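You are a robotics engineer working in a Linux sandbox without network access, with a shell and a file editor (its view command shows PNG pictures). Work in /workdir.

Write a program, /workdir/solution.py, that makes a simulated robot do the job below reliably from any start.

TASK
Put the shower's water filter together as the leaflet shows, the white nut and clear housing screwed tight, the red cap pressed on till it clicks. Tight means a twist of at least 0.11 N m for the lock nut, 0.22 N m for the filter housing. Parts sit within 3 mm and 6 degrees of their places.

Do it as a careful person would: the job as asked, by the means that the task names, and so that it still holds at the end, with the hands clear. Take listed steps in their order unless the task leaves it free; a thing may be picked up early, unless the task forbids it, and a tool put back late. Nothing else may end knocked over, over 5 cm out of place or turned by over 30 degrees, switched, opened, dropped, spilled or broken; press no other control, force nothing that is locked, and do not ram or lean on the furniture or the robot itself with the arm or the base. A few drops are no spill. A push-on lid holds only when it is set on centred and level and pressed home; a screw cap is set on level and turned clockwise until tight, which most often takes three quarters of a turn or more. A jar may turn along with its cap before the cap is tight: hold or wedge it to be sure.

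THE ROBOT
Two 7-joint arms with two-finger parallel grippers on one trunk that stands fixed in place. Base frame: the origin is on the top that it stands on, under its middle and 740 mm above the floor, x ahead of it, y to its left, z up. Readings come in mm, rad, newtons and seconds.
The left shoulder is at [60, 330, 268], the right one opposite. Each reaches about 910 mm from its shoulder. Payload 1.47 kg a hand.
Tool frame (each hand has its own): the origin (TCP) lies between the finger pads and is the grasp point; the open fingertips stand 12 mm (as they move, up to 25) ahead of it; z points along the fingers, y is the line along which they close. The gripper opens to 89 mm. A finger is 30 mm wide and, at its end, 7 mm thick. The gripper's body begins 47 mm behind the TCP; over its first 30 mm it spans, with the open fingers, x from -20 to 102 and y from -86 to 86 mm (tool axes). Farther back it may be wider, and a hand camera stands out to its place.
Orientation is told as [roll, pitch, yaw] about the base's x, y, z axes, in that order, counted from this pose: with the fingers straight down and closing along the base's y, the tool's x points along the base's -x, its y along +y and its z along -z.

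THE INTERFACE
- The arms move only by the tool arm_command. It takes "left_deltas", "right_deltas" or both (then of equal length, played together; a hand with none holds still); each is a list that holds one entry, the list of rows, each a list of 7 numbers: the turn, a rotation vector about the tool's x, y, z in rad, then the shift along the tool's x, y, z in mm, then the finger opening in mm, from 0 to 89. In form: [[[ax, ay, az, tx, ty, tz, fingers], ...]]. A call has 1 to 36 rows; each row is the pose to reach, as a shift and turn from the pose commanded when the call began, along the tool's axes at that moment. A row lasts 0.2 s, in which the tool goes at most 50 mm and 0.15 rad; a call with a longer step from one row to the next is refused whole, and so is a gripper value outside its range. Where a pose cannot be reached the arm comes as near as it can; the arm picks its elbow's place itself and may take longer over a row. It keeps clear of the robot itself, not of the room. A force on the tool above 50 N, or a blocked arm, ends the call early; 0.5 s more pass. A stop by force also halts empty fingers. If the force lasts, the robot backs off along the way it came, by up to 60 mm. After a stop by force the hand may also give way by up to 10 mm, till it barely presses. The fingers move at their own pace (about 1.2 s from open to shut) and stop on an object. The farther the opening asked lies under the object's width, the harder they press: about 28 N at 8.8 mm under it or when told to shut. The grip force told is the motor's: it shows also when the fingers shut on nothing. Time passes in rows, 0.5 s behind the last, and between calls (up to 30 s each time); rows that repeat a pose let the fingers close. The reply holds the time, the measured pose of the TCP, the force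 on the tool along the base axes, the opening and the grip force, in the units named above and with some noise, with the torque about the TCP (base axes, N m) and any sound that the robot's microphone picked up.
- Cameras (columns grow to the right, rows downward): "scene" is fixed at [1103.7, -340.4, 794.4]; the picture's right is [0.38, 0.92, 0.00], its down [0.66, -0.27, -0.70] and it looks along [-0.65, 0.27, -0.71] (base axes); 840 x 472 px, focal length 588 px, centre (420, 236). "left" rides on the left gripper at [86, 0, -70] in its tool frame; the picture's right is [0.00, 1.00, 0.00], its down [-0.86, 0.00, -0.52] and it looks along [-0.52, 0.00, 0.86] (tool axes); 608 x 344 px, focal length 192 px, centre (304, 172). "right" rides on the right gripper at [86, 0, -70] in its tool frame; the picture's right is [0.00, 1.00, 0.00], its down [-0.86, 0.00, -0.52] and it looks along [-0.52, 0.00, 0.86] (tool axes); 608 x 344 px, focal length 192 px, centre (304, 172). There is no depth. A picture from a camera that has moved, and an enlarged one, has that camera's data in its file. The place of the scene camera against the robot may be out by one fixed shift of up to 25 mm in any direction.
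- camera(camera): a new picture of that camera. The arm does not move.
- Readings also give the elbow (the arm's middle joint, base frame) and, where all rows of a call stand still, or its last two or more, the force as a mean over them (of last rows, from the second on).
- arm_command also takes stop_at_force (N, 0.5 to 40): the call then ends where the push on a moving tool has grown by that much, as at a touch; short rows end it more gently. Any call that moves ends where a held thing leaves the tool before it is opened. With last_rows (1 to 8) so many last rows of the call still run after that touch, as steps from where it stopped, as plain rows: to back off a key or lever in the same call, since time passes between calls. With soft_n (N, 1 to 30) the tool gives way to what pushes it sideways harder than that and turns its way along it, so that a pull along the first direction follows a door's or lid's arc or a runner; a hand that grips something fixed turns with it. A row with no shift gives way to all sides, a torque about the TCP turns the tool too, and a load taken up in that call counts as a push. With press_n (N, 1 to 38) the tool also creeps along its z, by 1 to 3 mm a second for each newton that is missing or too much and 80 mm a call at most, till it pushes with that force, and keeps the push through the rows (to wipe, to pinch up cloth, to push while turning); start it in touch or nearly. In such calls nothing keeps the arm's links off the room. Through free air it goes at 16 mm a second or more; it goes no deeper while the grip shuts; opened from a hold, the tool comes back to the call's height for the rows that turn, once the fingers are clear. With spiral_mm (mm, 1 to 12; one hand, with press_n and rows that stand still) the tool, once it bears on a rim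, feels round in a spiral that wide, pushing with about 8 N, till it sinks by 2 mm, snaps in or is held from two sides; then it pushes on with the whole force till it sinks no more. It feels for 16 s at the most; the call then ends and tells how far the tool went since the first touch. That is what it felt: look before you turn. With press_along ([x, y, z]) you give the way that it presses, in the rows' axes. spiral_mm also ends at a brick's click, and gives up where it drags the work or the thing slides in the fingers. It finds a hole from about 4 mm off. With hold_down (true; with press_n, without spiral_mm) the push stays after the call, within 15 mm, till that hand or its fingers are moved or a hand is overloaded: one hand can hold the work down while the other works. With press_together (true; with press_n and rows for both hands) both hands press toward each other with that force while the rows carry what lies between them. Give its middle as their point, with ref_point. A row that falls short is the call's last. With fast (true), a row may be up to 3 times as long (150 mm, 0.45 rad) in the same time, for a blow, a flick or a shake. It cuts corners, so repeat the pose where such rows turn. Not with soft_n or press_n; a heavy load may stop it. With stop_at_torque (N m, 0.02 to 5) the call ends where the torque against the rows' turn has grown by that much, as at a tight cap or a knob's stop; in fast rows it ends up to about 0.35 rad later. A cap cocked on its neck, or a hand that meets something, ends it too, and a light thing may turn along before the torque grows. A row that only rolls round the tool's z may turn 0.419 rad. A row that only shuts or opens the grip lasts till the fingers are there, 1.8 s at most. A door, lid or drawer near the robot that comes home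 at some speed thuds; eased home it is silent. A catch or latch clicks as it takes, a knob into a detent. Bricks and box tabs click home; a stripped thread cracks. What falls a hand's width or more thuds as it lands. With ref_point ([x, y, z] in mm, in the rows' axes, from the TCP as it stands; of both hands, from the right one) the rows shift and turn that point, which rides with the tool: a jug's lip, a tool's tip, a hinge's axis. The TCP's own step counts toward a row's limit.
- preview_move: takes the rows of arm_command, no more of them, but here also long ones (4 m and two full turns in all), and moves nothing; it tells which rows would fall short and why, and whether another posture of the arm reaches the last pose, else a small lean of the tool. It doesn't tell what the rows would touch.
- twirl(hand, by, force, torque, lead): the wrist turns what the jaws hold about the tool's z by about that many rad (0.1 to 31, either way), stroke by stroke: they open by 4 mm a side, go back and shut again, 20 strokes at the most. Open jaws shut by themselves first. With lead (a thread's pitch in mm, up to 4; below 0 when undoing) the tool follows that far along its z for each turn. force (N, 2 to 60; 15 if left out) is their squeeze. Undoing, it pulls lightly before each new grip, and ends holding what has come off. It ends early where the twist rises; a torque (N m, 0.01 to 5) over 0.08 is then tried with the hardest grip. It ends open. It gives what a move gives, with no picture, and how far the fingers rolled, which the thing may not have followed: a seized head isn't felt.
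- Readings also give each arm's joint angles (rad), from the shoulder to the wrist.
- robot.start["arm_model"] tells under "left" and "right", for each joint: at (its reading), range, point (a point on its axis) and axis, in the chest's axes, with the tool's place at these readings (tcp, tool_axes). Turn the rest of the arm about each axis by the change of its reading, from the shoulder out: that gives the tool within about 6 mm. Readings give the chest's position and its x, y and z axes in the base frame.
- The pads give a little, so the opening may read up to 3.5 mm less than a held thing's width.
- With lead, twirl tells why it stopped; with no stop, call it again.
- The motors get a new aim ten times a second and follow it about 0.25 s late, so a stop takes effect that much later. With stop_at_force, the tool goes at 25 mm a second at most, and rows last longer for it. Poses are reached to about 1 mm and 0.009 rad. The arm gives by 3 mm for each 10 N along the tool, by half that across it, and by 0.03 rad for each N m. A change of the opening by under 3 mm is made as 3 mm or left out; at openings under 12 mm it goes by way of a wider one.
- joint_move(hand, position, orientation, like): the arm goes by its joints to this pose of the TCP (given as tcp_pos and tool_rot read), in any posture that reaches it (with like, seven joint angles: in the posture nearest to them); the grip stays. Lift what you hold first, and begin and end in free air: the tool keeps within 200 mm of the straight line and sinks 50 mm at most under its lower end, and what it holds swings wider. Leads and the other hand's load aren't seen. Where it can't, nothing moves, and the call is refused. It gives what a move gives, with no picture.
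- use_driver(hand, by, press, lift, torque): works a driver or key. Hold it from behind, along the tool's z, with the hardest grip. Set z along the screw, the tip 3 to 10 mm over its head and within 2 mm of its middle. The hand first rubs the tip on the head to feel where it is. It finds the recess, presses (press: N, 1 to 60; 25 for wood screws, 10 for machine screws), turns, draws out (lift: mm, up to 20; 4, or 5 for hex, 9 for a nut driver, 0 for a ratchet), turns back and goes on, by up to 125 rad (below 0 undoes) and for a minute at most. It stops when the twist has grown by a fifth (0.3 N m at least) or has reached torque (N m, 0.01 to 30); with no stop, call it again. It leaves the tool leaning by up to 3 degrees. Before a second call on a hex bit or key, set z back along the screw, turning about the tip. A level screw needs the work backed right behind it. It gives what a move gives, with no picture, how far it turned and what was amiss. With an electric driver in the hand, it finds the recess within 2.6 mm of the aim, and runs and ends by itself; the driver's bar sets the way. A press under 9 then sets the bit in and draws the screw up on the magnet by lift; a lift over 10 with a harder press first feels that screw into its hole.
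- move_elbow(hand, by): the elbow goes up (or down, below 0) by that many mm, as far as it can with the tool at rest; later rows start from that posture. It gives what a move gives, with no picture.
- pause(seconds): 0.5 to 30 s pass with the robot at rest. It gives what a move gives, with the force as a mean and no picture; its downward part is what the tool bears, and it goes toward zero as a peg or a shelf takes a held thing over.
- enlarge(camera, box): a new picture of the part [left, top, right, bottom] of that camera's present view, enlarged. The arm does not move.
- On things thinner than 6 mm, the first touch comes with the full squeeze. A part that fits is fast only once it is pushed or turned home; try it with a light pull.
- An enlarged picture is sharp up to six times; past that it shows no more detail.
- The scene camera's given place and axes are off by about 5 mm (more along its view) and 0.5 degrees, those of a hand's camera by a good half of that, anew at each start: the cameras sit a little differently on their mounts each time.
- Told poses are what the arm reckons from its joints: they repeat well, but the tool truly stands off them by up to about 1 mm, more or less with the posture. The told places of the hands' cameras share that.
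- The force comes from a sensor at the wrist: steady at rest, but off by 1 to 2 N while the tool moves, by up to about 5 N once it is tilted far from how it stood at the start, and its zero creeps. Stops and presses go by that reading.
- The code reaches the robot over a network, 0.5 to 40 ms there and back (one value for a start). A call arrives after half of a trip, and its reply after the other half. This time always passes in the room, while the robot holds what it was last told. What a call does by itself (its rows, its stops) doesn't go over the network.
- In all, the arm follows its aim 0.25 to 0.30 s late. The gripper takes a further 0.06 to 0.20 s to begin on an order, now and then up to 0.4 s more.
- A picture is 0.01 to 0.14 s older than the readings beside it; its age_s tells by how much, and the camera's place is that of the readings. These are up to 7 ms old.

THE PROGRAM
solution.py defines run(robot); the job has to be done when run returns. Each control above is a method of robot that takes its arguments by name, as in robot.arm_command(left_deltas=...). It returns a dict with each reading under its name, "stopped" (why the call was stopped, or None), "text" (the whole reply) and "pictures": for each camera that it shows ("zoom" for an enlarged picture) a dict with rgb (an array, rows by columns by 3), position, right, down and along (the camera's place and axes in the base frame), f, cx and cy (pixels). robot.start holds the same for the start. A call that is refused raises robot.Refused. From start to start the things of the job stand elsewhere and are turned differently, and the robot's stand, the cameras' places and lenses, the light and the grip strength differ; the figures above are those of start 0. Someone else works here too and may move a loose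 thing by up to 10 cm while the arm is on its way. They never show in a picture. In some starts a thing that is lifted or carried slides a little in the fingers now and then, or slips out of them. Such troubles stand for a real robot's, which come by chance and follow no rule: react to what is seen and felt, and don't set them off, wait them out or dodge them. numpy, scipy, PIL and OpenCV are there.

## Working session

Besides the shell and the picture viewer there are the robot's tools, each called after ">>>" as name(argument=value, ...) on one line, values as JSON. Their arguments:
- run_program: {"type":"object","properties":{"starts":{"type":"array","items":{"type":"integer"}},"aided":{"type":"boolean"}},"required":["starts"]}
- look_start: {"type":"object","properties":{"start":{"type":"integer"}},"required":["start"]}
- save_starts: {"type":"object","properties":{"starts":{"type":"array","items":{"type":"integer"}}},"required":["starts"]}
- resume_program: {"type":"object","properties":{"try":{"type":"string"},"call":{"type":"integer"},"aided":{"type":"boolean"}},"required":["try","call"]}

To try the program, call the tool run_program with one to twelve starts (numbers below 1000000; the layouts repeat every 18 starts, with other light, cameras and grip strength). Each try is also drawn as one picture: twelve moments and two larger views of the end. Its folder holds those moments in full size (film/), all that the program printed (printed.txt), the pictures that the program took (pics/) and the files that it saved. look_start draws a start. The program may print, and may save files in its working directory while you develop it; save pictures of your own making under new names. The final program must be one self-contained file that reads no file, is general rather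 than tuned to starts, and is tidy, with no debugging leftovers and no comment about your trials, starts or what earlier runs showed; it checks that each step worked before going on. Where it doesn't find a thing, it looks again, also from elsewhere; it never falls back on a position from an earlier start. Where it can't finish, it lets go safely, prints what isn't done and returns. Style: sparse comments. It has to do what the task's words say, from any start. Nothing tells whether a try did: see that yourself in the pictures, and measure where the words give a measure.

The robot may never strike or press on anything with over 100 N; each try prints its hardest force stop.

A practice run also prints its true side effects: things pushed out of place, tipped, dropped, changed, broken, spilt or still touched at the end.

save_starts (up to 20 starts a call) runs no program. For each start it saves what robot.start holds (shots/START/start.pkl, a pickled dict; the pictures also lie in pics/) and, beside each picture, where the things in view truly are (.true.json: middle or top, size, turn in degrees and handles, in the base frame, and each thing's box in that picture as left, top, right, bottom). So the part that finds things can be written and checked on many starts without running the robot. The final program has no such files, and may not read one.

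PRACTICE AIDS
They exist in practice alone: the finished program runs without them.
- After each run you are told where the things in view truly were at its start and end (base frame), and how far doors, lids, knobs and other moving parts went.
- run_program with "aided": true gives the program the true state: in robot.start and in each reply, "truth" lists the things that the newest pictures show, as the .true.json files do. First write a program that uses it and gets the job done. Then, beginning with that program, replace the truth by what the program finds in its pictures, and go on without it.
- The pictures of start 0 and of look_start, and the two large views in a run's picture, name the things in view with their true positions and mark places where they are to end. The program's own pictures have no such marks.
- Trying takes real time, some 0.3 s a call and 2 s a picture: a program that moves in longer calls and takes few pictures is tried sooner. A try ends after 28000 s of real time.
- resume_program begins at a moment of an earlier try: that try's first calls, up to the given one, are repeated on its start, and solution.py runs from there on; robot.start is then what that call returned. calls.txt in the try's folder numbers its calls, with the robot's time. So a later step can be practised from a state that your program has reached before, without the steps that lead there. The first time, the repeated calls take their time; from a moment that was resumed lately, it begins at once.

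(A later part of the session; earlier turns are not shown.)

```bash
cd /workdir; awk '$1>167 && $1<396' runs/034_start4/log.txt | grep -v "park\|pickings\|first_reached\| pic \|find ->" | cut -c1-200 | sed 's/F \[[^]]*\] M [-0-9.]* //; s/00\([],]\)/\1/g' | cut -c1-170
```

```text
 167.6 #92    . arm r 4  [548.3,-66.0,205.3] w 68.300 j [-0.09, 0.69, 0.52, 1.31, 0.28, 1.58, -2.12]  
 167.6 #94 approach dust cap
 170.4 #96    . arm r 8  [696.1,-187.0,204.7] w 88.800 j [-0.26, 0.68, 0.38, 1.34, 0.51, 1.18, -1.75]  
 170.4 #96  travel -> True
 170.4 #96  glance right [695.59, -136.88] dust cap
 170.4 #97     truth dust cap [698.0,-135.0,12.0] [4.0,20.0] tilt 0
 170.4 #97   find_fallen -> [[700.59, -134.88],0.310,0.162]
 170.4 #97  <- glance True
 170.4 #97 <- approach [[696.59, -136.88],3,None]
 170.4 #97 turn_over dust cap [696.59, -136.88, 18.0] [0.29, 1.08, 1.87, 2.65, 3.44, 4.22, 5.01, 5.79]
 170.4 #97  ease_to
 176.8 #99     . arm r 25  [700.0,-147.6,205.4] w 47.500 j [0.24, 0.8, -0.17, 0.97, 0.46, 1.46, 1.33]  
 176.8 #99   travel -> True
 183.2 #100     . arm r 11 {stop_at_f:5} [699.8,-146.9,59.9] w 47.500 j [0.28, 0.92, -0.17, 1.19, 0.54, 1.15, 1.19]  
 183.2 #100  <- ease_to [699.81, -147.5, 34.72, 5.01, -0.35]
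 185.1 #101    . arm r 7 {stop_at_f:3} [700.4,-147.8,35.3] w 47.500 j [0.27, 0.96, -0.17, 1.18, 0.54, 1.12, 1.18]  
 186.4 #102    . arm r 1  [700.4,-147.9,35.1] w 26.700 j [0.27, 0.96, -0.17, 1.18, 0.54, 1.12, 1.18]  
 188.2 #103    . arm r 6  [699.3,-148.5,210.1] w 26.700 j [0.26, 0.78, -0.18, 1.0, 0.48, 1.44, 1.32]  
 188.2 #103  ease_to
 195.1 #105     . arm r 25  [697.6,-150.7,210.1] w 26.700 j [-0.05, 0.71, 0.34, 1.17, 0.14, 1.26, -1.5]  
 195.1 #105   travel -> True
 202.1 #106     . arm r 12 {stop_at_f:5} [698.1,-152.9,51.2] w 26.700 j [-0.37, 1.12, 0.57, 1.25, 0.56, 1.09, -2.03]  
 202.1 #106  <- ease_to [697.92, -151.99, 26.32, 1.66, 1.02]
 204.7 #107    . arm r 18 {stop_at_f:2} [698.3,-152.8,35.4] w 26.700 j [-0.36, 1.15, 0.57, 1.24, 0.56, 1.08, -2.05] stopped in row 10 (right hand): the force on the
 205.8 #108    . arm r 1  [698.3,-152.8,35.4] w 48.100 j [-0.36, 1.15, 0.57, 1.24, 0.56, 1.08, -2.05]  
 207.3 #109    . arm r 5  [697.3,-153.2,205.6] w 48.100 j [-0.42, 0.87, 0.64, 1.27, 0.58, 1.24, -1.85]  
 207.3 #109 pick dust cap
 207.3 #109  approach dust cap
 209.2 #111     . arm r 4  [699.0,-202.3,204.7] w 88.800 j [-0.37, 0.72, 0.51, 1.33, 0.41, 1.18, -1.72]  
 209.2 #111   travel -> True
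 209.2 #111   glance right [697.92, -151.99] dust cap
 209.2 #112      truth dust cap [696.0,-136.0,17.0] [1.0,33.0] tilt 90
 209.2 #112    find_fallen -> [[694.92, -135.99],1.650,0.467]
 209.2 #112   <- glance True
 209.2 #112  <- approach [[694.92, -135.99],3,1.650]
 209.2 #112  turn_over dust cap [694.92, -135.99, 17.3] [1.650]
 209.2 #112   ease_to
 211.2 #114      . arm r 4  [694.5,-124.5,203.2] w 47.500 j [-0.04, 0.72, 0.39, 1.18, 0.09, 1.22, -1.42]  
 211.2 #114    travel -> True
 217.6 #115      . arm r 11 {stop_at_f:5} [694.0,-124.0,60.7] w 47.500 j [0.37, 1.0, 0.09, 1.02, -0.42, 1.28, -1.07]  
 217.6 #115   <- ease_to [694.04, -124.92, 34.02, 1.65, -0.35]
 219.6 #116     . arm r 7 {stop_at_f:3} [693.6,-124.9,33.8] w 47.500 j [0.37, 1.03, 0.08, 1.04, -0.43, 1.22, -1.04]  
 221.1 #117     . arm r 1  [693.6,-125.0,33.7] w 0.000 j [0.37, 1.03, 0.08, 1.04, -0.43, 1.22, -1.04]  
 221.1 #117  !! turn_over Retry('the fingers did not close well on the dust cap')
 221.1 #117 !! pick Retry('the fingers did not close well on the dust cap')
 221.1 #117 put_back
 222.2 #118    . arm r 1  [693.6,-125.0,33.7] w 11.900 j [0.37, 1.03, 0.08, 1.04, -0.43, 1.22, -1.04]  
 223.9 #119    . arm r 6  [694.3,-124.7,205.6] w 11.900 j [0.4, 0.95, 0.09, 0.7, -0.39, 1.63, -1.19]  
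 223.9 #121 pick dust cap
 223.9 #121  approach dust cap
 227.1 #123     . arm r 10  [695.1,-186.3,205.4] w 88.800 j [-0.33, 0.69, 0.49, 1.35, 0.43, 1.16, -1.71]  
 227.1 #123   travel -> True
 227.1 #123   glance right [694.92, -135.99] dust cap
 227.1 #124    find_fallen -> [[769.92, -194.99],0.810,0.451]
 227.1 #124   <- glance True
 231.0 #126     . arm r 10  [726.7,-221.1,204.1] w 88.800 j [-0.11, 0.4, 0.29, 1.87, 0.58, 0.28, -0.93]  
 231.0 #126   travel -> True
 231.0 #126   glance right [769.92, -194.99] dust cap
 231.0 #127      truth dust cap [771.0,-194.0,17.0] [-2.0,36.0] tilt 89
 231.0 #127    find_fallen -> [[768.92, -193.99],0.850,0.454]
 231.0 #127   <- glance True
 231.0 #127  <- approach [[768.92, -193.99],3,0.850]
 231.0 #127  turn_over dust cap [768.92, -193.99, 17.3] [0.850,3.992]
 231.0 #127   ease_to
 235.3 #129      . arm r 25  [747.4,-210.1,204.9] w 48.100 j [0.22, 1.18, -0.25, 0.28, 0.21, 1.69, 1.44]  
 235.3 #129    travel -> False
 239.5 #131      . arm r 18  [768.4,-194.9,204.7] w 48.100 j [-0.04, 0.74, 0.26, 1.16, 0.06, 0.99, -0.74]  
 239.5 #131    travel -> True
 245.9 #132      . arm r 11 {stop_at_f:5} [768.0,-194.4,59.1] w 48.100 j [-0.04, 0.9, 0.26, 1.32, 0.06, 0.68, -0.8]  
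 245.9 #132   <- ease_to [768.19, -194.82, 34.02, 0.85, 0.35]
 247.8 #133     . arm r 7 {stop_at_f:3} [768.5,-194.5,34.3] w 48.100 j [-0.03, 0.95, 0.25, 1.31, 0.06, 0.65, -0.8]  
 249.2 #134     . arm r 1  [768.5,-194.5,34.3] w 26.700 j [-0.03, 0.95, 0.25, 1.31, 0.06, 0.65, -0.8]  
 250.9 #135     . arm r 6  [768.3,-194.7,210.3] w 26.700 j [-0.04, 0.74, 0.26, 1.16, 0.06, 1.0, -0.73]  
 250.9 #135   ease_to
 256.2 #137      . arm r 8  [724.1,-200.4,209.5] w 26.700 j [-0.15, 0.84, 0.44, 0.97, 0.02, 1.36, -1.52]  
 256.2 #137    travel -> True
 262.8 #138      . arm r 11 {stop_at_f:5} [725.5,-200.3,59.8] w 26.700 j [-0.18, 0.96, 0.42, 1.2, 0.01, 1.02, -1.58]  
 262.8 #138   <- ease_to [724.45, -200.07, 34.02, 1.66, 0.35]
 266.3 #139     . arm r 18 {stop_at_f:2} [724.5,-200.1,33.6] w 26.700 j [-0.16, 1.0, 0.41, 1.2, 0.0, 0.99, -1.59] stopped in row 15 (right hand): the force on the t
 267.4 #140     . arm r 1  [724.5,-200.1,33.5] w 48.100 j [-0.16, 1.0, 0.41, 1.2, 0.0, 0.99, -1.59]  
 269.1 #141     . arm r 6  [724.2,-199.6,205.6] w 48.100 j [-0.16, 0.83, 0.44, 1.0, 0.02, 1.34, -1.51]  
 269.1 #141 !! pick Retry('the dust cap lay on its side')
 269.1 #141 put_back
 270.3 #142    . arm r 1  [724.2,-199.8,205.6] w 59.900 j [-0.16, 0.83, 0.44, 1.0, 0.02, 1.34, -1.51]  
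 271.0 #143    . arm r 1  [724.2,-199.8,205.6] w 59.900 j [-0.16, 0.83, 0.44, 1.0, 0.02, 1.34, -1.51]  
 271.0 #145 pick dust cap
 271.0 #145  approach dust cap
 273.0 #147     . arm r 4  [725.1,-251.0,204.9] w 88.800 j [-0.42, 0.86, 0.57, 1.1, 0.29, 1.3, -1.69]  
 273.0 #147   travel -> True
 273.0 #147   glance right [724.45, -200.07] dust cap
 273.0 #148      truth dust cap [724.0,-200.0,17.0] [-2.0,36.0] tilt 89
 273.0 #148    find_fallen -> [[722.45, -199.07],1.650,0.483]
 273.0 #148   <- glance True
 273.0 #148  <- approach [[722.45, -199.07],3,1.650]
 273.0 #148  turn_over dust cap [722.45, -199.07, 17.3] [1.650]
 273.0 #148   ease_to
 275.0 #150      . arm r 4  [722.0,-187.3,204.7] w 48.100 j [-0.15, 0.82, 0.45, 1.02, 0.03, 1.32, -1.49]  
 275.0 #150    travel -> True
 281.5 #151      . arm r 11 {stop_at_f:5} [720.8,-188.1,58.8] w 48.100 j [0.25, 1.0, 0.13, 1.02, -0.48, 1.25, -1.14]  
 281.5 #151   <- ease_to [721.57, -188.0, 34.02, 1.65, -0.35]
 283.4 #152     . arm r 7 {stop_at_f:3} [721.4,-187.8,34.6] w 48.100 j [0.25, 1.05, 0.13, 1.0, -0.48, 1.22, -1.14]  
 284.7 #153     . arm r 1  [721.5,-187.8,34.8] w 26.700 j [0.25, 1.05, 0.13, 1.0, -0.48, 1.22, -1.14]  
 287.1 #154     . arm r 9  [721.5,-187.3,210.0] w 26.700 j [-0.14, 0.82, 0.44, 1.01, 0.03, 1.34, -1.49]  
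 287.1 #154   ease_to
 289.8 #156      . arm r 4  [762.7,-213.5,209.3] w 26.700 j [-0.11, 0.86, 0.35, 0.95, 0.06, 1.23, -1.17]  
 289.8 #156    travel -> True
 296.7 #157      . arm r 12 {stop_at_f:5} [763.0,-213.5,51.4] w 26.700 j [-0.54, 1.16, 0.75, 1.35, 0.53, 0.71, -1.88]  
 296.7 #157   <- ease_to [762.79, -213.5, 26.32, 1.26, 1.02]
 300.1 #158     . arm r 18 {stop_at_f:2} [763.3,-213.4,29.3] w 26.700 j [-0.53, 1.21, 0.74, 1.31, 0.53, 0.71, -1.9] stopped in row 14 (right hand): the force on th
 301.2 #159     . arm r 1  [763.3,-213.3,29.2] w 48.100 j [-0.52, 1.21, 0.74, 1.31, 0.53, 0.71, -1.9]  
 302.9 #160     . arm r 6  [763.6,-213.2,205.3] w 48.100 j [-0.58, 0.89, 0.79, 1.36, 0.54, 0.86, -1.67]  
 302.9 #160 !! pick Retry('the dust cap lay on its side')
 302.9 #160 put_back
 304.0 #161    . arm r 1  [763.6,-213.3,205.2] w 60.500 j [-0.58, 0.89, 0.79, 1.36, 0.54, 0.86, -1.67]  
 304.8 #162    . arm r 1  [763.6,-213.3,205.1] w 60.500 j [-0.58, 0.89, 0.79, 1.36, 0.54, 0.86, -1.67]  
 304.8 #164 pick dust cap
 304.8 #164  approach dust cap
 307.6 #166     . arm r 8  [719.9,-239.3,204.9] w 88.800 j [-0.28, 0.39, 0.44, 1.91, 0.5, 0.27, -0.9]  
 307.6 #166   travel -> True
 307.6 #166   glance right [762.79, -213.5] dust cap
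 307.6 #167      truth dust cap [768.0,-201.0,12.0] [4.0,20.0] tilt 180
 307.6 #167    find_fallen -> [[767.79, -202.5],1.010,0.279]
 307.6 #167   <- glance True
 307.6 #167  <- approach [[764.79, -203.5],3,None]
 310.1 #169    . arm r 3  [760.2,-205.7,204.8] w 41.600 j [-0.14, 0.51, 0.34, 1.73, 0.38, 0.29, -0.75]  
 310.1 #169  travel -> True
 316.0 #170    . arm r 8 {stop_at_f:5} [760.5,-205.8,72.8] w 41.600 j [-0.2, 0.78, 0.45, 1.74, 0.39, 0.04, -0.9]  
 316.0 #171    truth dust cap [768.0,-201.0,12.0] [4.0,20.0] tilt 180
 316.0 #171  fit [764.79, -203.5] [[13.150,20]] 8 -> [[765.79, -201.8],0.798]
 316.0 #171  fit [765.79, -201.8] [[10.6,20]] 1.200 -> [[765.89, -202.0],0.634]
 317.6 #172    . arm r 5  [760.7,-206.3,204.8] w 41.600 j [-0.15, 0.52, 0.36, 1.72, 0.36, 0.3, -0.74]  
 317.6 #172  turn_over dust cap [765.79, -201.8, 18.0] [0.0, 0.52, 1.05, 1.57, 2.09, 2.62, 3.14, 3.67, 4.19, 4.71, 5.24, 5.76]
 317.6 #172   ease_to
 317.6 #173      . preview right hand would fall short: row 3, 4 (row 3: the arm is stretched; short by 1.0 mm and 0.07 rad; another posture of the arm reaches the last p
 317.6 #174      . preview right hand would fall short: row 3, 4, 5, 6, 7 (row 3: the arm is stretched; short by 1.0 mm and 0.087 rad; another posture of the arm reaches 
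 317.6 #175      . preview right hand would fall short: row 3, 4, 5, 6, 7, 8, 9, 10, 11 (row 3: the arm is stretched; short by 1.0 mm and 0.384 rad; another posture of th
 317.6 #175    swing right [760.24, -211.42, 205.0, 4.19, -0.35]
 319.6 #176       . arm r 6  [761.1,-205.4,389.9] w 41.600 j [-0.1, 0.38, 0.27, 1.38, 0.23, 0.76, -0.53]  
 323.3 #177       . joi r 0 {like:[0.152,0.414,-0.134,1.116..7]} [681.1,-224.6,389.6] w 41.600 j [0.13, 0.41, -0.1, 1.12, 0.34, 1.42, 2.12]  
 323.3 #177    <- swing True
 325.2 #179      . arm r 6  [760.1,-211.2,205.4] w 47.500 j [0.14, 0.74, -0.08, 1.13, 0.38, 1.11, 2.03]  
 325.2 #179    travel -> True
 331.6 #180      . arm r 11 {stop_at_f:5} [760.0,-211.2,59.8] w 47.500 j [0.13, 0.89, -0.05, 1.28, 0.45, 0.82, 1.92]  
 331.6 #180   <- ease_to [760.24, -211.42, 34.72, 4.19, -0.35]
 333.5 #181     . arm r 7 {stop_at_f:3} [760.2,-210.7,34.5] w 47.500 j [0.13, 0.93, -0.04, 1.28, 0.46, 0.77, 1.89]  
 334.9 #182     . arm r 1  [760.1,-211.6,34.6] w 26.500 j [0.13, 0.93, -0.04, 1.28, 0.46, 0.77, 1.89]  
 336.6 #183     . arm r 6  [759.5,-211.1,210.3] w 26.500 j [0.15, 0.73, -0.1, 1.13, 0.39, 1.11, 2.03]  
 336.6 #183   ease_to
 336.6 #184      . preview right hand would fall short: row 2, 3, 4, 5, 6, 7, 8 (row 2: joint 7 at its end (1 is at the shoulder); short by 1.0 mm and 0.087 rad; another 
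 336.6 #185      . preview right hand would fall short: row 2, 3, 4 (row 2: the arm is stretched; short by 3.0 mm and 0.611 rad; another posture of the arm reaches the la
 336.6 #186      . preview right hand would fall short: row 1, 2, 3, 4, 5, 6, 7, 8, 9, 10 (row 1: the arm is stretched; short by 20.0 mm and 0.0 rad; another posture of t
 336.6 #187      . preview right hand would fall short: row 1, 2, 3, 4, 5, 6, 7, 8 (row 1: the arm is stretched; short by 20.0 mm and 0.0 rad; another posture of the arm 
 336.6 #187    swing right [761.13, -216.24, 210.0, 1.26, 0.35]
 340.0 #188       . arm r 6  [680.9,-224.4,394.3] w 26.500 j [0.14, 0.42, -0.13, 1.09, 0.35, 1.45, 2.12]  
 340.0 #188    <- swing False
 340.0 #188    travel -> False
 340.0 #189      . preview right hand would fall short: row 2, 3, 4 (row 2: the arm is stretched; short by 33.0 mm and 0.506 rad; another posture of the arm reaches the l
 340.0 #190      . preview right hand would fall short: row 3, 4, 5, 6, 7, 8, 9 (row 3: joint 7 at its end (1 is at the shoulder); short by 29.0 mm and 0.489 rad; another
 340.0 #191      . preview right hand would fall short: row 1, 2, 3, 4, 5, 6 (row 1: the arm is stretched; short by 5.0 mm and 0.122 rad; another posture of the arm reach
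 340.0 #192      . preview right hand would fall short: row 2, 3, 4, 5, 6, 7, 8, 9, 10 (row 2: joint 7 at its end (1 is at the shoulder); short by 3.0 mm and 0.105 rad; a
 340.0 #192    swing right [755.87, -213.28, 210.0, 0.86, 0.35]
 340.0 #192    <- swing False
 340.0 #192    travel -> False
 340.0 #193      . preview right hand would fall short: row 3, 4, 5, 6, 7, 8 (row 3: joint 7 at its end (1 is at the shoulder); short by 37.0 mm and 0.489 rad; another po
 340.0 #194      . preview right hand would fall short: row 2, 3, 4 (row 2: the arm is stretched; short by 28.0 mm and 0.541 rad; another posture of the arm reaches the l
 340.0 #195      . preview right hand would fall short: row 2, 3, 4, 5, 6, 7, 8, 9 (row 2: joint 7 at its end (1 is at the shoulder); short by 8.0 mm and 0.209 rad; anoth
 340.0 #196      . preview right hand would fall short: row 1, 2, 3, 4, 5, 6, 7, 8 (row 1: the arm is stretched; short by 4.0 mm and 0.14 rad; another posture of the arm 
 340.0 #196    swing right [744.61, -177.94, 210.0, 1.66, 0.35]
 340.0 #196    <- swing False
 340.0 #196    travel -> False
 340.0 #197      . preview right hand would fall short: row 3, 4, 5, 6, 7, 8 (row 3: joint 7 at its end (1 is at the shoulder); short by 41.0 mm and 0.628 rad; another po
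 340.0 #198      . preview right hand would fall short: row 2, 3 (row 2: the arm is stretched; short by 33.0 mm and 0.576 rad; another posture of the arm reaches the last
 340.0 #199      . preview right hand would fall short: row 2, 3, 4, 5, 6, 7, 8, 9 (row 2: joint 7 at its end (1 is at the shoulder); short by 7.0 mm and 0.227 rad; anoth
 340.0 #200      . preview right hand would fall short: row 1, 2, 3, 4, 5, 6 (row 1: the arm is stretched; short by 5.0 mm and 0.14 rad; another posture of the arm reache
 340.0 #200    swing right [738.63, -177.27, 210.0, 1.26, 0.35]
 340.0 #200    <- swing False
 340.0 #200    travel -> False
 340.0 #201      . preview right hand would fall short: row 1, 2, 3, 4 (row 1: the arm is stretched; short by 4.0 mm and 0.052 rad; another posture of the arm reaches the
 340.0 #202      . preview right hand would fall short: row 3, 4, 5, 6, 7, 8, 9 (row 3: joint 7 at its end (1 is at the shoulder); short by 35.0 mm and 0.559 rad; another
 340.0 #203      . preview right hand would fall short: row 1, 2, 3, 4, 5, 6 (row 1: the arm is stretched; short by 7.0 mm and 0.14 rad; another posture of the arm reache
 340.0 #204      . preview right hand would fall short: row 2, 3, 4, 5, 6, 7, 8, 9, 10 (row 2: joint 7 at its end (1 is at the shoulder); short by 7.0 mm and 0.14 rad; an
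 340.0 #204    swing right [778.37, -174.31, 210.0, 0.86, 0.35]
 340.0 #204    <- swing False
 340.0 #204    travel -> False
 340.0 #205      . preview right hand would fall short: row 3, 4, 5, 6, 7, 8 (row 3: joint 7 at its end (1 is at the shoulder); short by 46.0 mm and 0.628 rad; another po
 340.0 #206      . preview right hand would fall short: row 1, 2, 3, 4 (row 1: the arm is stretched; short by 6.0 mm and 0.087 rad; another posture of the arm reaches the
 340.0 #207      . preview right hand would fall short: row 2, 3, 4, 5, 6, 7, 8, 9 (row 2: joint 7 at its end (1 is at the shoulder); short by 13.0 mm and 0.279 rad; anot
 340.0 #208      . preview right hand would fall short: row 1, 2, 3, 4, 5, 6, 7 (row 1: the arm is stretched; short by 8.0 mm and 0.192 rad; another posture of the arm re
 340.0 #208    swing right [776.75, -304.87, 210.0, 1.26, 0.35]
 340.0 #208    <- swing False
 340.0 #208    travel -> False
 340.0 #209      . preview right hand would fall short: row 2, 3 (row 2: the arm is stretched; short by 24.0 mm and 0.367 rad; another posture of the arm reaches the last
 340.0 #210      . preview right hand would fall short: row 3, 4, 5, 6, 7, 8, 9 (row 3: joint 7 at its end (1 is at the shoulder); short by 29.0 mm and 0.489 rad; another
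 340.0 #211      . preview right hand would fall short: row 1, 2, 3, 4, 5 (row 1: the arm is stretched; short by 3.0 mm and 0.122 rad; another posture of the arm reaches 
 340.0 #212      . preview right hand would fall short: row 2, 3, 4, 5, 6, 7, 8, 9, 10 (row 2: joint 7 at its end (1 is at the shoulder); short by 2.0 mm and 0.07 rad; an
 340.0 #212    swing right [733.37, -174.31, 210.0, 0.86, 0.35]
 340.0 #212    <- swing False
 340.0 #212    travel -> False
 340.0 #213      . preview right hand would fall short: row 2, 3, 4 (row 2: the arm is stretched; short by 36.0 mm and 0.506 rad; another posture of the arm reaches the l
 340.0 #214      . preview right hand would fall short: row 3, 4, 5, 6, 7, 8, 9 (row 3: joint 7 at its end (1 is at the shoulder); short by 29.0 mm and 0.454 rad; another
 340.0 #215      . preview right hand would fall short: row 1, 2, 3, 4, 5, 6 (row 1: the arm is stretched; short by 6.0 mm and 0.122 rad; another posture of the arm reach
 340.0 #216      . preview right hand would fall short: row 2, 3, 4, 5, 6, 7, 8, 9, 10 (row 2: joint 7 at its end (1 is at the shoulder); short by 4.0 mm and 0.07 rad; an
 340.0 #216    swing right [771.5, -301.91, 210.0, 0.86, 0.35]
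 340.0 #216    <- swing False
 340.0 #216    travel -> False
 340.0 #216   !! ease_to Retry('no way to turn the dust cap over was found')
 340.0 #216  !! turn_over Retry('no way to turn the dust cap over was found')
 340.0 #216 !! pick Retry('no way to turn the dust cap over was found')
 340.0 #216 put_back
 340.0 #217    . preview right hand would fall short: row 1, 2, 3 (row 1: the arm is stretched; short by 50.0 mm and 0.244 rad; no clear posture reaches the last pose fro
 340.0 #218    . preview right hand would fall short: row 1, 2, 3 (row 1: the arm is stretched; short by 33.0 mm and 0.349 rad; no clear posture reaches the last pose fro
 340.0 #218  travel -> False
 348.7 #219    . arm r 36 {stop_at_f:3} [684.0,-218.9,287.1] w 26.500 j [0.27, 0.58, -0.17, 1.08, 0.13, 1.46, 2.2]  
 356.4 #220    . arm r 36 {stop_at_f:3} [687.5,-212.9,180.6] w 26.500 j [0.36, 0.87, -0.22, 0.9, -0.02, 1.57, 2.3]  
 362.0 #221    . arm r 36 {stop_at_f:3} [687.1,-210.7,109.2] w 26.500 j [0.37, 1.25, -0.27, 0.43, -0.08, 1.8, 2.33]  
 362.7 #222    . arm r 16 {stop_at_f:3} [686.2,-211.7,106.1] w 26.500 j [0.37, 1.26, -0.29, 0.42, -0.06, 1.8, 2.33]  
 363.8 #223    . arm r 1  [686.5,-211.4,106.6] w 38.300 j [0.37, 1.26, -0.29, 0.42, -0.06, 1.8, 2.33]  
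 365.3 #224    . arm r 4  [684.1,-212.1,126.8] w 38.300 j [0.39, 1.21, -0.32, 0.47, -0.04, 1.8, 2.31]  
 365.3 #226 pick dust cap
 365.3 #226  approach dust cap
 365.3 #227     . preview right hand would fall short: row 1, 2 (row 1: the arm is stretched; short by 68.0 mm and 0.0 rad; another posture of the arm reaches the last po
 365.3 #228     . preview right hand would fall short: row 1, 2, 3, 4, 5, 6, 7, 8 (row 1: the arm is stretched; short by 68.0 mm and 0.0 rad; another posture of the arm r
 365.3 #229     . preview right hand would fall short: row 1, 2 (row 1: the arm is stretched; short by 212.0 mm and 0.0 rad; another posture of the arm reaches the last p
 365.3 #230     . preview right hand would fall short: row 1, 2, 3, 4, 5, 6, 7, 8 (row 1: the arm is stretched; short by 212.0 mm and 0.0 rad; another posture of the arm 
 365.3 #230   swing right [648.53, -231.4, 205.0, 0.53, 0.7]
 367.6 #231      . arm r 10  [682.7,-212.4,137.0] w 38.300 j [0.39, 1.2, -0.32, 0.46, -0.04, 1.83, 2.31]  
 371.6 #232      . joi r 0 {like:[0.167,-0.044,-0.069,1.900..7]} [648.7,-231.5,390.0] w 38.300 j [0.13, -0.04, -0.04, 1.9, 0.45, 0.68, -0.7]  
 371.6 #232   <- swing True
 373.5 #234     . arm r 6  [647.6,-231.6,204.7] w 88.800 j [0.13, 0.16, 0.04, 2.15, 0.92, 0.27, -1.18]  
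 373.5 #234   travel -> True
 373.5 #234   glance right [691.58, -205.97] dust cap
 373.5 #235    find_fallen -> [[641.58, -217.97],0.210,0.190]
 373.5 #235   <- glance True
 373.5 #235  <- approach [[650.58, -216.97],3,None]
 376.9 #237    . arm r 10  [651.4,-222.3,205.6] w 42.100 j [-0.07, 0.49, 0.02, 1.56, 0.74, 1.25, -1.94]  
 376.9 #237  travel -> True
 382.8 #238    . arm r 8 {stop_at_f:5} [650.2,-221.3,72.8] w 42.100 j [-0.08, 0.68, 0.06, 1.65, 0.8, 1.03, -2.12]  
 382.8 #239    truth sealing ring [660.0,-216.0,14.0] [11.0,17.0] tilt 0
 382.8 #239    truth dust cap [651.0,-215.0,18.0] [2.0,34.0] tilt 30
 382.8 #239  fit [650.58, -216.97] [[13.150,20]] 8 -> [[652.18, -216.57],0.430]
 382.8 #239  fit [652.18, -216.57] [[10.6,20]] 1.200 -> [[652.38, -215.57],0.199]
 383.5 #240    . arm r 1  [652.8,-221.7,54.5] w 42.100 j [-0.09, 0.72, 0.06, 1.63, 0.81, 1.01, -2.13]  
 385.0 #241    . arm r 5 {stop_at_f:3} [651.7,-221.4,36.7] w 42.100 j [-0.09, 0.75, 0.07, 1.63, 0.81, 0.99, -2.16]  
 390.6 #242    . arm r 1  [651.8,-221.4,36.8] w 32.100 j [-0.09, 0.75, 0.07, 1.63, 0.81, 0.99, -2.16]  
 390.6 #242 !! pick Retry('the fingers did not close well on the dust cap')
 390.6 #242 put_back
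 391.7 #243    . arm r 1  [651.7,-221.4,36.7] w 44.300 j [-0.09, 0.75, 0.07, 1.63, 0.81, 0.99, -2.16]  
 393.2 #244    . arm r 5  [651.5,-221.9,205.4] w 44.300 j [-0.08, 0.49, 0.02, 1.56, 0.73, 1.25, -1.94]  
 393.2 #246 pick dust cap
 393.2 #246  approach dust cap
 395.3 #248     . arm r 5  [677.4,-259.4,204.9] w 88.800 j [-0.14, 1.18, 0.12, 0.36, 0.49, 1.98, -2.06]  
 395.3 #248   travel -> True
 395.3 #248   glance right [652.18, -216.57] dust cap
 395.3 #249      truth sealing ring [666.0,-216.0,14.0] [11.0,17.0] tilt 0
 395.3 #249      truth dust cap [664.0,-219.0,17.0] [1.0,34.0] tilt 89
 395.3 #249    find_fallen -> [[652.18, -216.57],0,-1]
 395.3 #249   <- glance False
 395.3 #249   glance right [646.92, -207.72] dust cap 220
 395.3 #250      truth sealing ring [666.0,-216.0,14.0] [11.0,17.0] tilt 0
 395.3 #250      truth dust cap [664.0,-219.0,17.0] [1.0,34.0] tilt 89
 395.3 #250    find_fallen -> [[646.92, -207.72],0,-1]
 395.3 #250   <- glance False
```

```bash
cd /workdir; ls; wc -l src/*.py; cat dev/build.sh; cat src/a_head.py
```

```text
__pycache__
dev
final.py
pics
runs
shots
solution.py
src
start0
  147 src/a_head.py
  239 src/b_view.py
  167 src/c_model.py
  219 src/d_rig.py
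  623 src/e_job.py
 1395 total
#!/bin/bash
cd /workdir
cat src/a_head.py src/b_view.py src/c_model.py src/d_rig.py src/e_job.py > final.py
if [ "$1" = final ]; then cp final.py solution.py; else cat final.py dev/hook.py $1 > solution.py; fi
python3 -m py_compile solution.py && python3 -m pyflakes final.py 2>/dev/null; wc -l final.py
"""Puts the shower filter together: ring, five layers, lock nut, housing, cap.

Units are mm, rad, N and N m, in the robot's base frame. Every part is round, so it
is found by matching its circles and its colour in pictures flattened onto level planes.
"""
from collections import namedtuple
from contextlib import suppress
from copy import copy
from itertools import product

import cv2
import numpy as np
from scipy.optimize import least_squares
from scipy.spatial.transform import Rotation

HANDS = ('right', 'left')
UP = np.array([0.0, 0.0, 1.0])
TOOL_AT_ZERO = np.diag([-1.0, 1.0, -1.0])

# circles: (radius, height over the foot). band: (inner radius, outer radius, height) of a
# patch whose colour is (lightness, red - green, blue - green), in logs against the table.
# least: the lowest score that counts as seen.
Shape = namedtuple('Shape', 'circles band colour least')
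# Heights of the foot: mouth where it meets what it goes onto, rest where it is let go, seat
# when finished. depth: the fingers' ends over the foot. edges: circles for close measuring.
# sure: the lowest score at which it counts as being on the filter.
Part = namedtuple('Part', 'name radius height mouth rest seat opening width depth edges sure shape')
# Twists: seated ends the light turning, aim is tried for under the push, tight must be reached.
Thread = namedtuple('Thread', 'pitch grip_z opening push seated aim tight')
Stance = namedtuple('Stance', 'cost hand azimuth side')
# yaw: for a part on its side, the direction of its top.
Spot = namedtuple('Spot', 'xy doubt yaw', defaults=[None])


def layer(name, height, seat, sure, colour):
    shape = Shape([(6.4, height), (21.05, height)], (8.5, 20.5, height), colour, 0.17)
    edges = [(r, height) for r in (6.4, 19.45, 21.05)]
    return Part(name, 21.05, height, 137, seat, seat, 54, 41.7, 2.7 if height < 15 else 6, edges, sure, shape)


BASE = 'water filter base'
FLANGE, TIP = (33.7, 5), (5.3, 137)
BOSS_TOP, RING_WALL, CAP_BORE = 41.6, 26.4, 10.6
BASE_SHAPE = Shape([FLANGE, (28.4, 23), (23.6, BOSS_TOP), TIP], (10, 22, BOSS_TOP), (0.05, 0.02, 0.02), 0.11)
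RING = Part('sealing ring', 28.7, 6, 50, 41.5, 24, 16, 4.7, 0.5, [(24.1, 3), (28.7, 3)], 0.22,
            Shape([(24.1, 3), (28.7, 3)], (25.4, 27.4, 3), (-1.25, -0.06, 0.04), 0.17))
NUT = Part('lock nut', 14.2, 16, 137, 134, 122, 42, 28.2, 5, [(6.1, 16), (14, 16)], 0.38,
           Shape([(6.1, 16), (14, 16)], (7.5, 13, 16), (0.12, 0.01, 0.02), 0.25))
HOUSING = Part('filter housing', 30, 138, 122, 39, 30, 76, 56.4, 72, [(10.45, 138)], 0.44,
               Shape([(10.45, 138), (26, 116), (29, 13)], (17, 25, 116), (-0.48, -0.12, 0.07), 0.11))
CAP = Part('dust cap', 13.4, 16, 168, 156, 155, 42, 26.6, 5, [(13.15, 16)], 0.3,
           Shape([(13.15, 16)], (0, 12, 16), (-0.55, 0.75, -0.03), 0.2))
LAYERS = [layer('steel strainer', 10, 42, 0.38, (-0.2, 0.0, 0.04)),
          layer('gold cartridge', 20, 52, 0.27, (-0.42, 0.25, -0.5)),
          layer('orange cartridge', 20, 72, 0.27, (-0.06, 0.16, -0.07)),
          layer('black cartridge', 20, 92, 0.2, (-1.14, -0.02, 0.06)),
          layer('sediment pad', 10, 112, 0.32, (-0.04, -0.07, 0.16))]
PARTS = [RING, *LAYERS, NUT, HOUSING, CAP]
TINT, STEEL = (-0.5, -0.15, 0.1), (-0.55, 0.02, -0.01)
# What shows of a part on its side: its colour, and cylinders (radius, from, to) along its axis.
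FALLEN = {LAYERS[1].name: ((-0.35, 0.2, -0.55), [(21, -10, 10)]),
          LAYERS[2].name: ((-0.37, 0.53, -0.35), [(21, -10, 10)]),
          LAYERS[3].name: ((-0.85, 0.01, 0.06), [(21, -10, 10)]),
          NUT.name: ((0.05, 0.02, 0.02), [(14, -8, 8)]),
          CAP.name: ((-0.75, 0.77, -0.03), [(13.2, -8, 8)]),
          HOUSING.name: (TINT, [(27.5, -55, 53), (29, -69, -55), (10.5, 55, 69)])}
THREADS = {NUT.name: Thread(2, 156, 42, 19, 0.05, 0.17, 0.125),
           HOUSING.name: Thread(3, 135, 70, 28, 0.08, 0.31, 0.25)}

# At this lean the tube passes the palm, and the hand's camera looks straight down.
LEAN = 0.7
# The farthest lean the other way that keeps that camera off the table.
BACKWARD = -0.35
HIGH = 390
TABLE_MIDDLE = np.array([470.0, 0.0])
TRAY_FLOOR, TRAY_RIM, RACK_TOP = 4, 13, 11

# The leaflet is a tent: half its width, its front and back foot, and its ridge.
TENT_HALF, TENT_FOOT, TENT_RIDGE, TENT_TOP = 210, 96.5, 52, 265
TENT_DOUBT = 30
# Its drawings: across, share of the way up, colour.
DRAWINGS = [(-152, 0.47, (-0.75, 0.55, -0.3)), (-51, 0.48, (-1.2, 0.0, 0.05)),
            (50, 0.47, (-0.7, -0.35, 0.4)), (151, 0.77, (-0.7, 0.25, -0.5)),
            (-49, 0.19, (-0.95, 0.75, 0.0)), (152, 0.16, (-0.85, 0.8, 0.0)),
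            (50, 0.19, (-0.3, -0.08, 0.06)), (-152, 0.67, (-0.65, 0.0, 0.02))]
PAPER = (0.05, 0.04, -0.02)


class Failed(Exception):
    """The job cannot go on."""


class Retry(Exception):
    """This attempt at a part went wrong; another may work."""


def rotation(rpy):
    return Rotation.from_euler('xyz', rpy).as_matrix() @ TOOL_AT_ZERO


def turned(vector):
    return Rotation.from_rotvec(vector).as_matrix()


def heading(azimuth):
    return np.array([np.cos(azimuth), np.sin(azimuth), 0.0])


def leaning(azimuth, tilt):
    """Tool axes with the camera toward the azimuth and the fingers leaning that way."""
    x = np.cos(tilt) * heading(azimuth) + np.sin(tilt) * UP
    z = np.sin(tilt) * heading(azimuth) - np.cos(tilt) * UP
    return np.stack([x, np.cross(z, x), z], 1)


def wrap(angle):
    return (angle + np.pi) % (2 * np.pi) - np.pi


def alike(one, other, angle):
    return (one.hand, one.side) == (other.hand, other.side) and abs(wrap(one.azimuth - other.azimuth)) < angle


def lifted(circles, dz):
    return [(r, z + dz) for r, z in circles]


def raised(shape, dz):
    inner, outer, z = shape.band
    return shape._replace(circles=lifted(shape.circles, dz), band=(inner, outer, z + dz))


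def stack_shape(done):
    """The base with these parts on it."""
    if len(done) < 2:
        return BASE_SHAPE
    shape = raised(done[-1].shape, done[-1].seat)
    return shape._replace(circles=shape.circles + [FLANGE], least=0.11)


def stack_top(done):
    """The highest circles on the filter's axis."""
    if done and done[-1].seat + done[-1].height > TIP[1]:
        return lifted(done[-1].edges, done[-1].seat)
    return [TIP]
```

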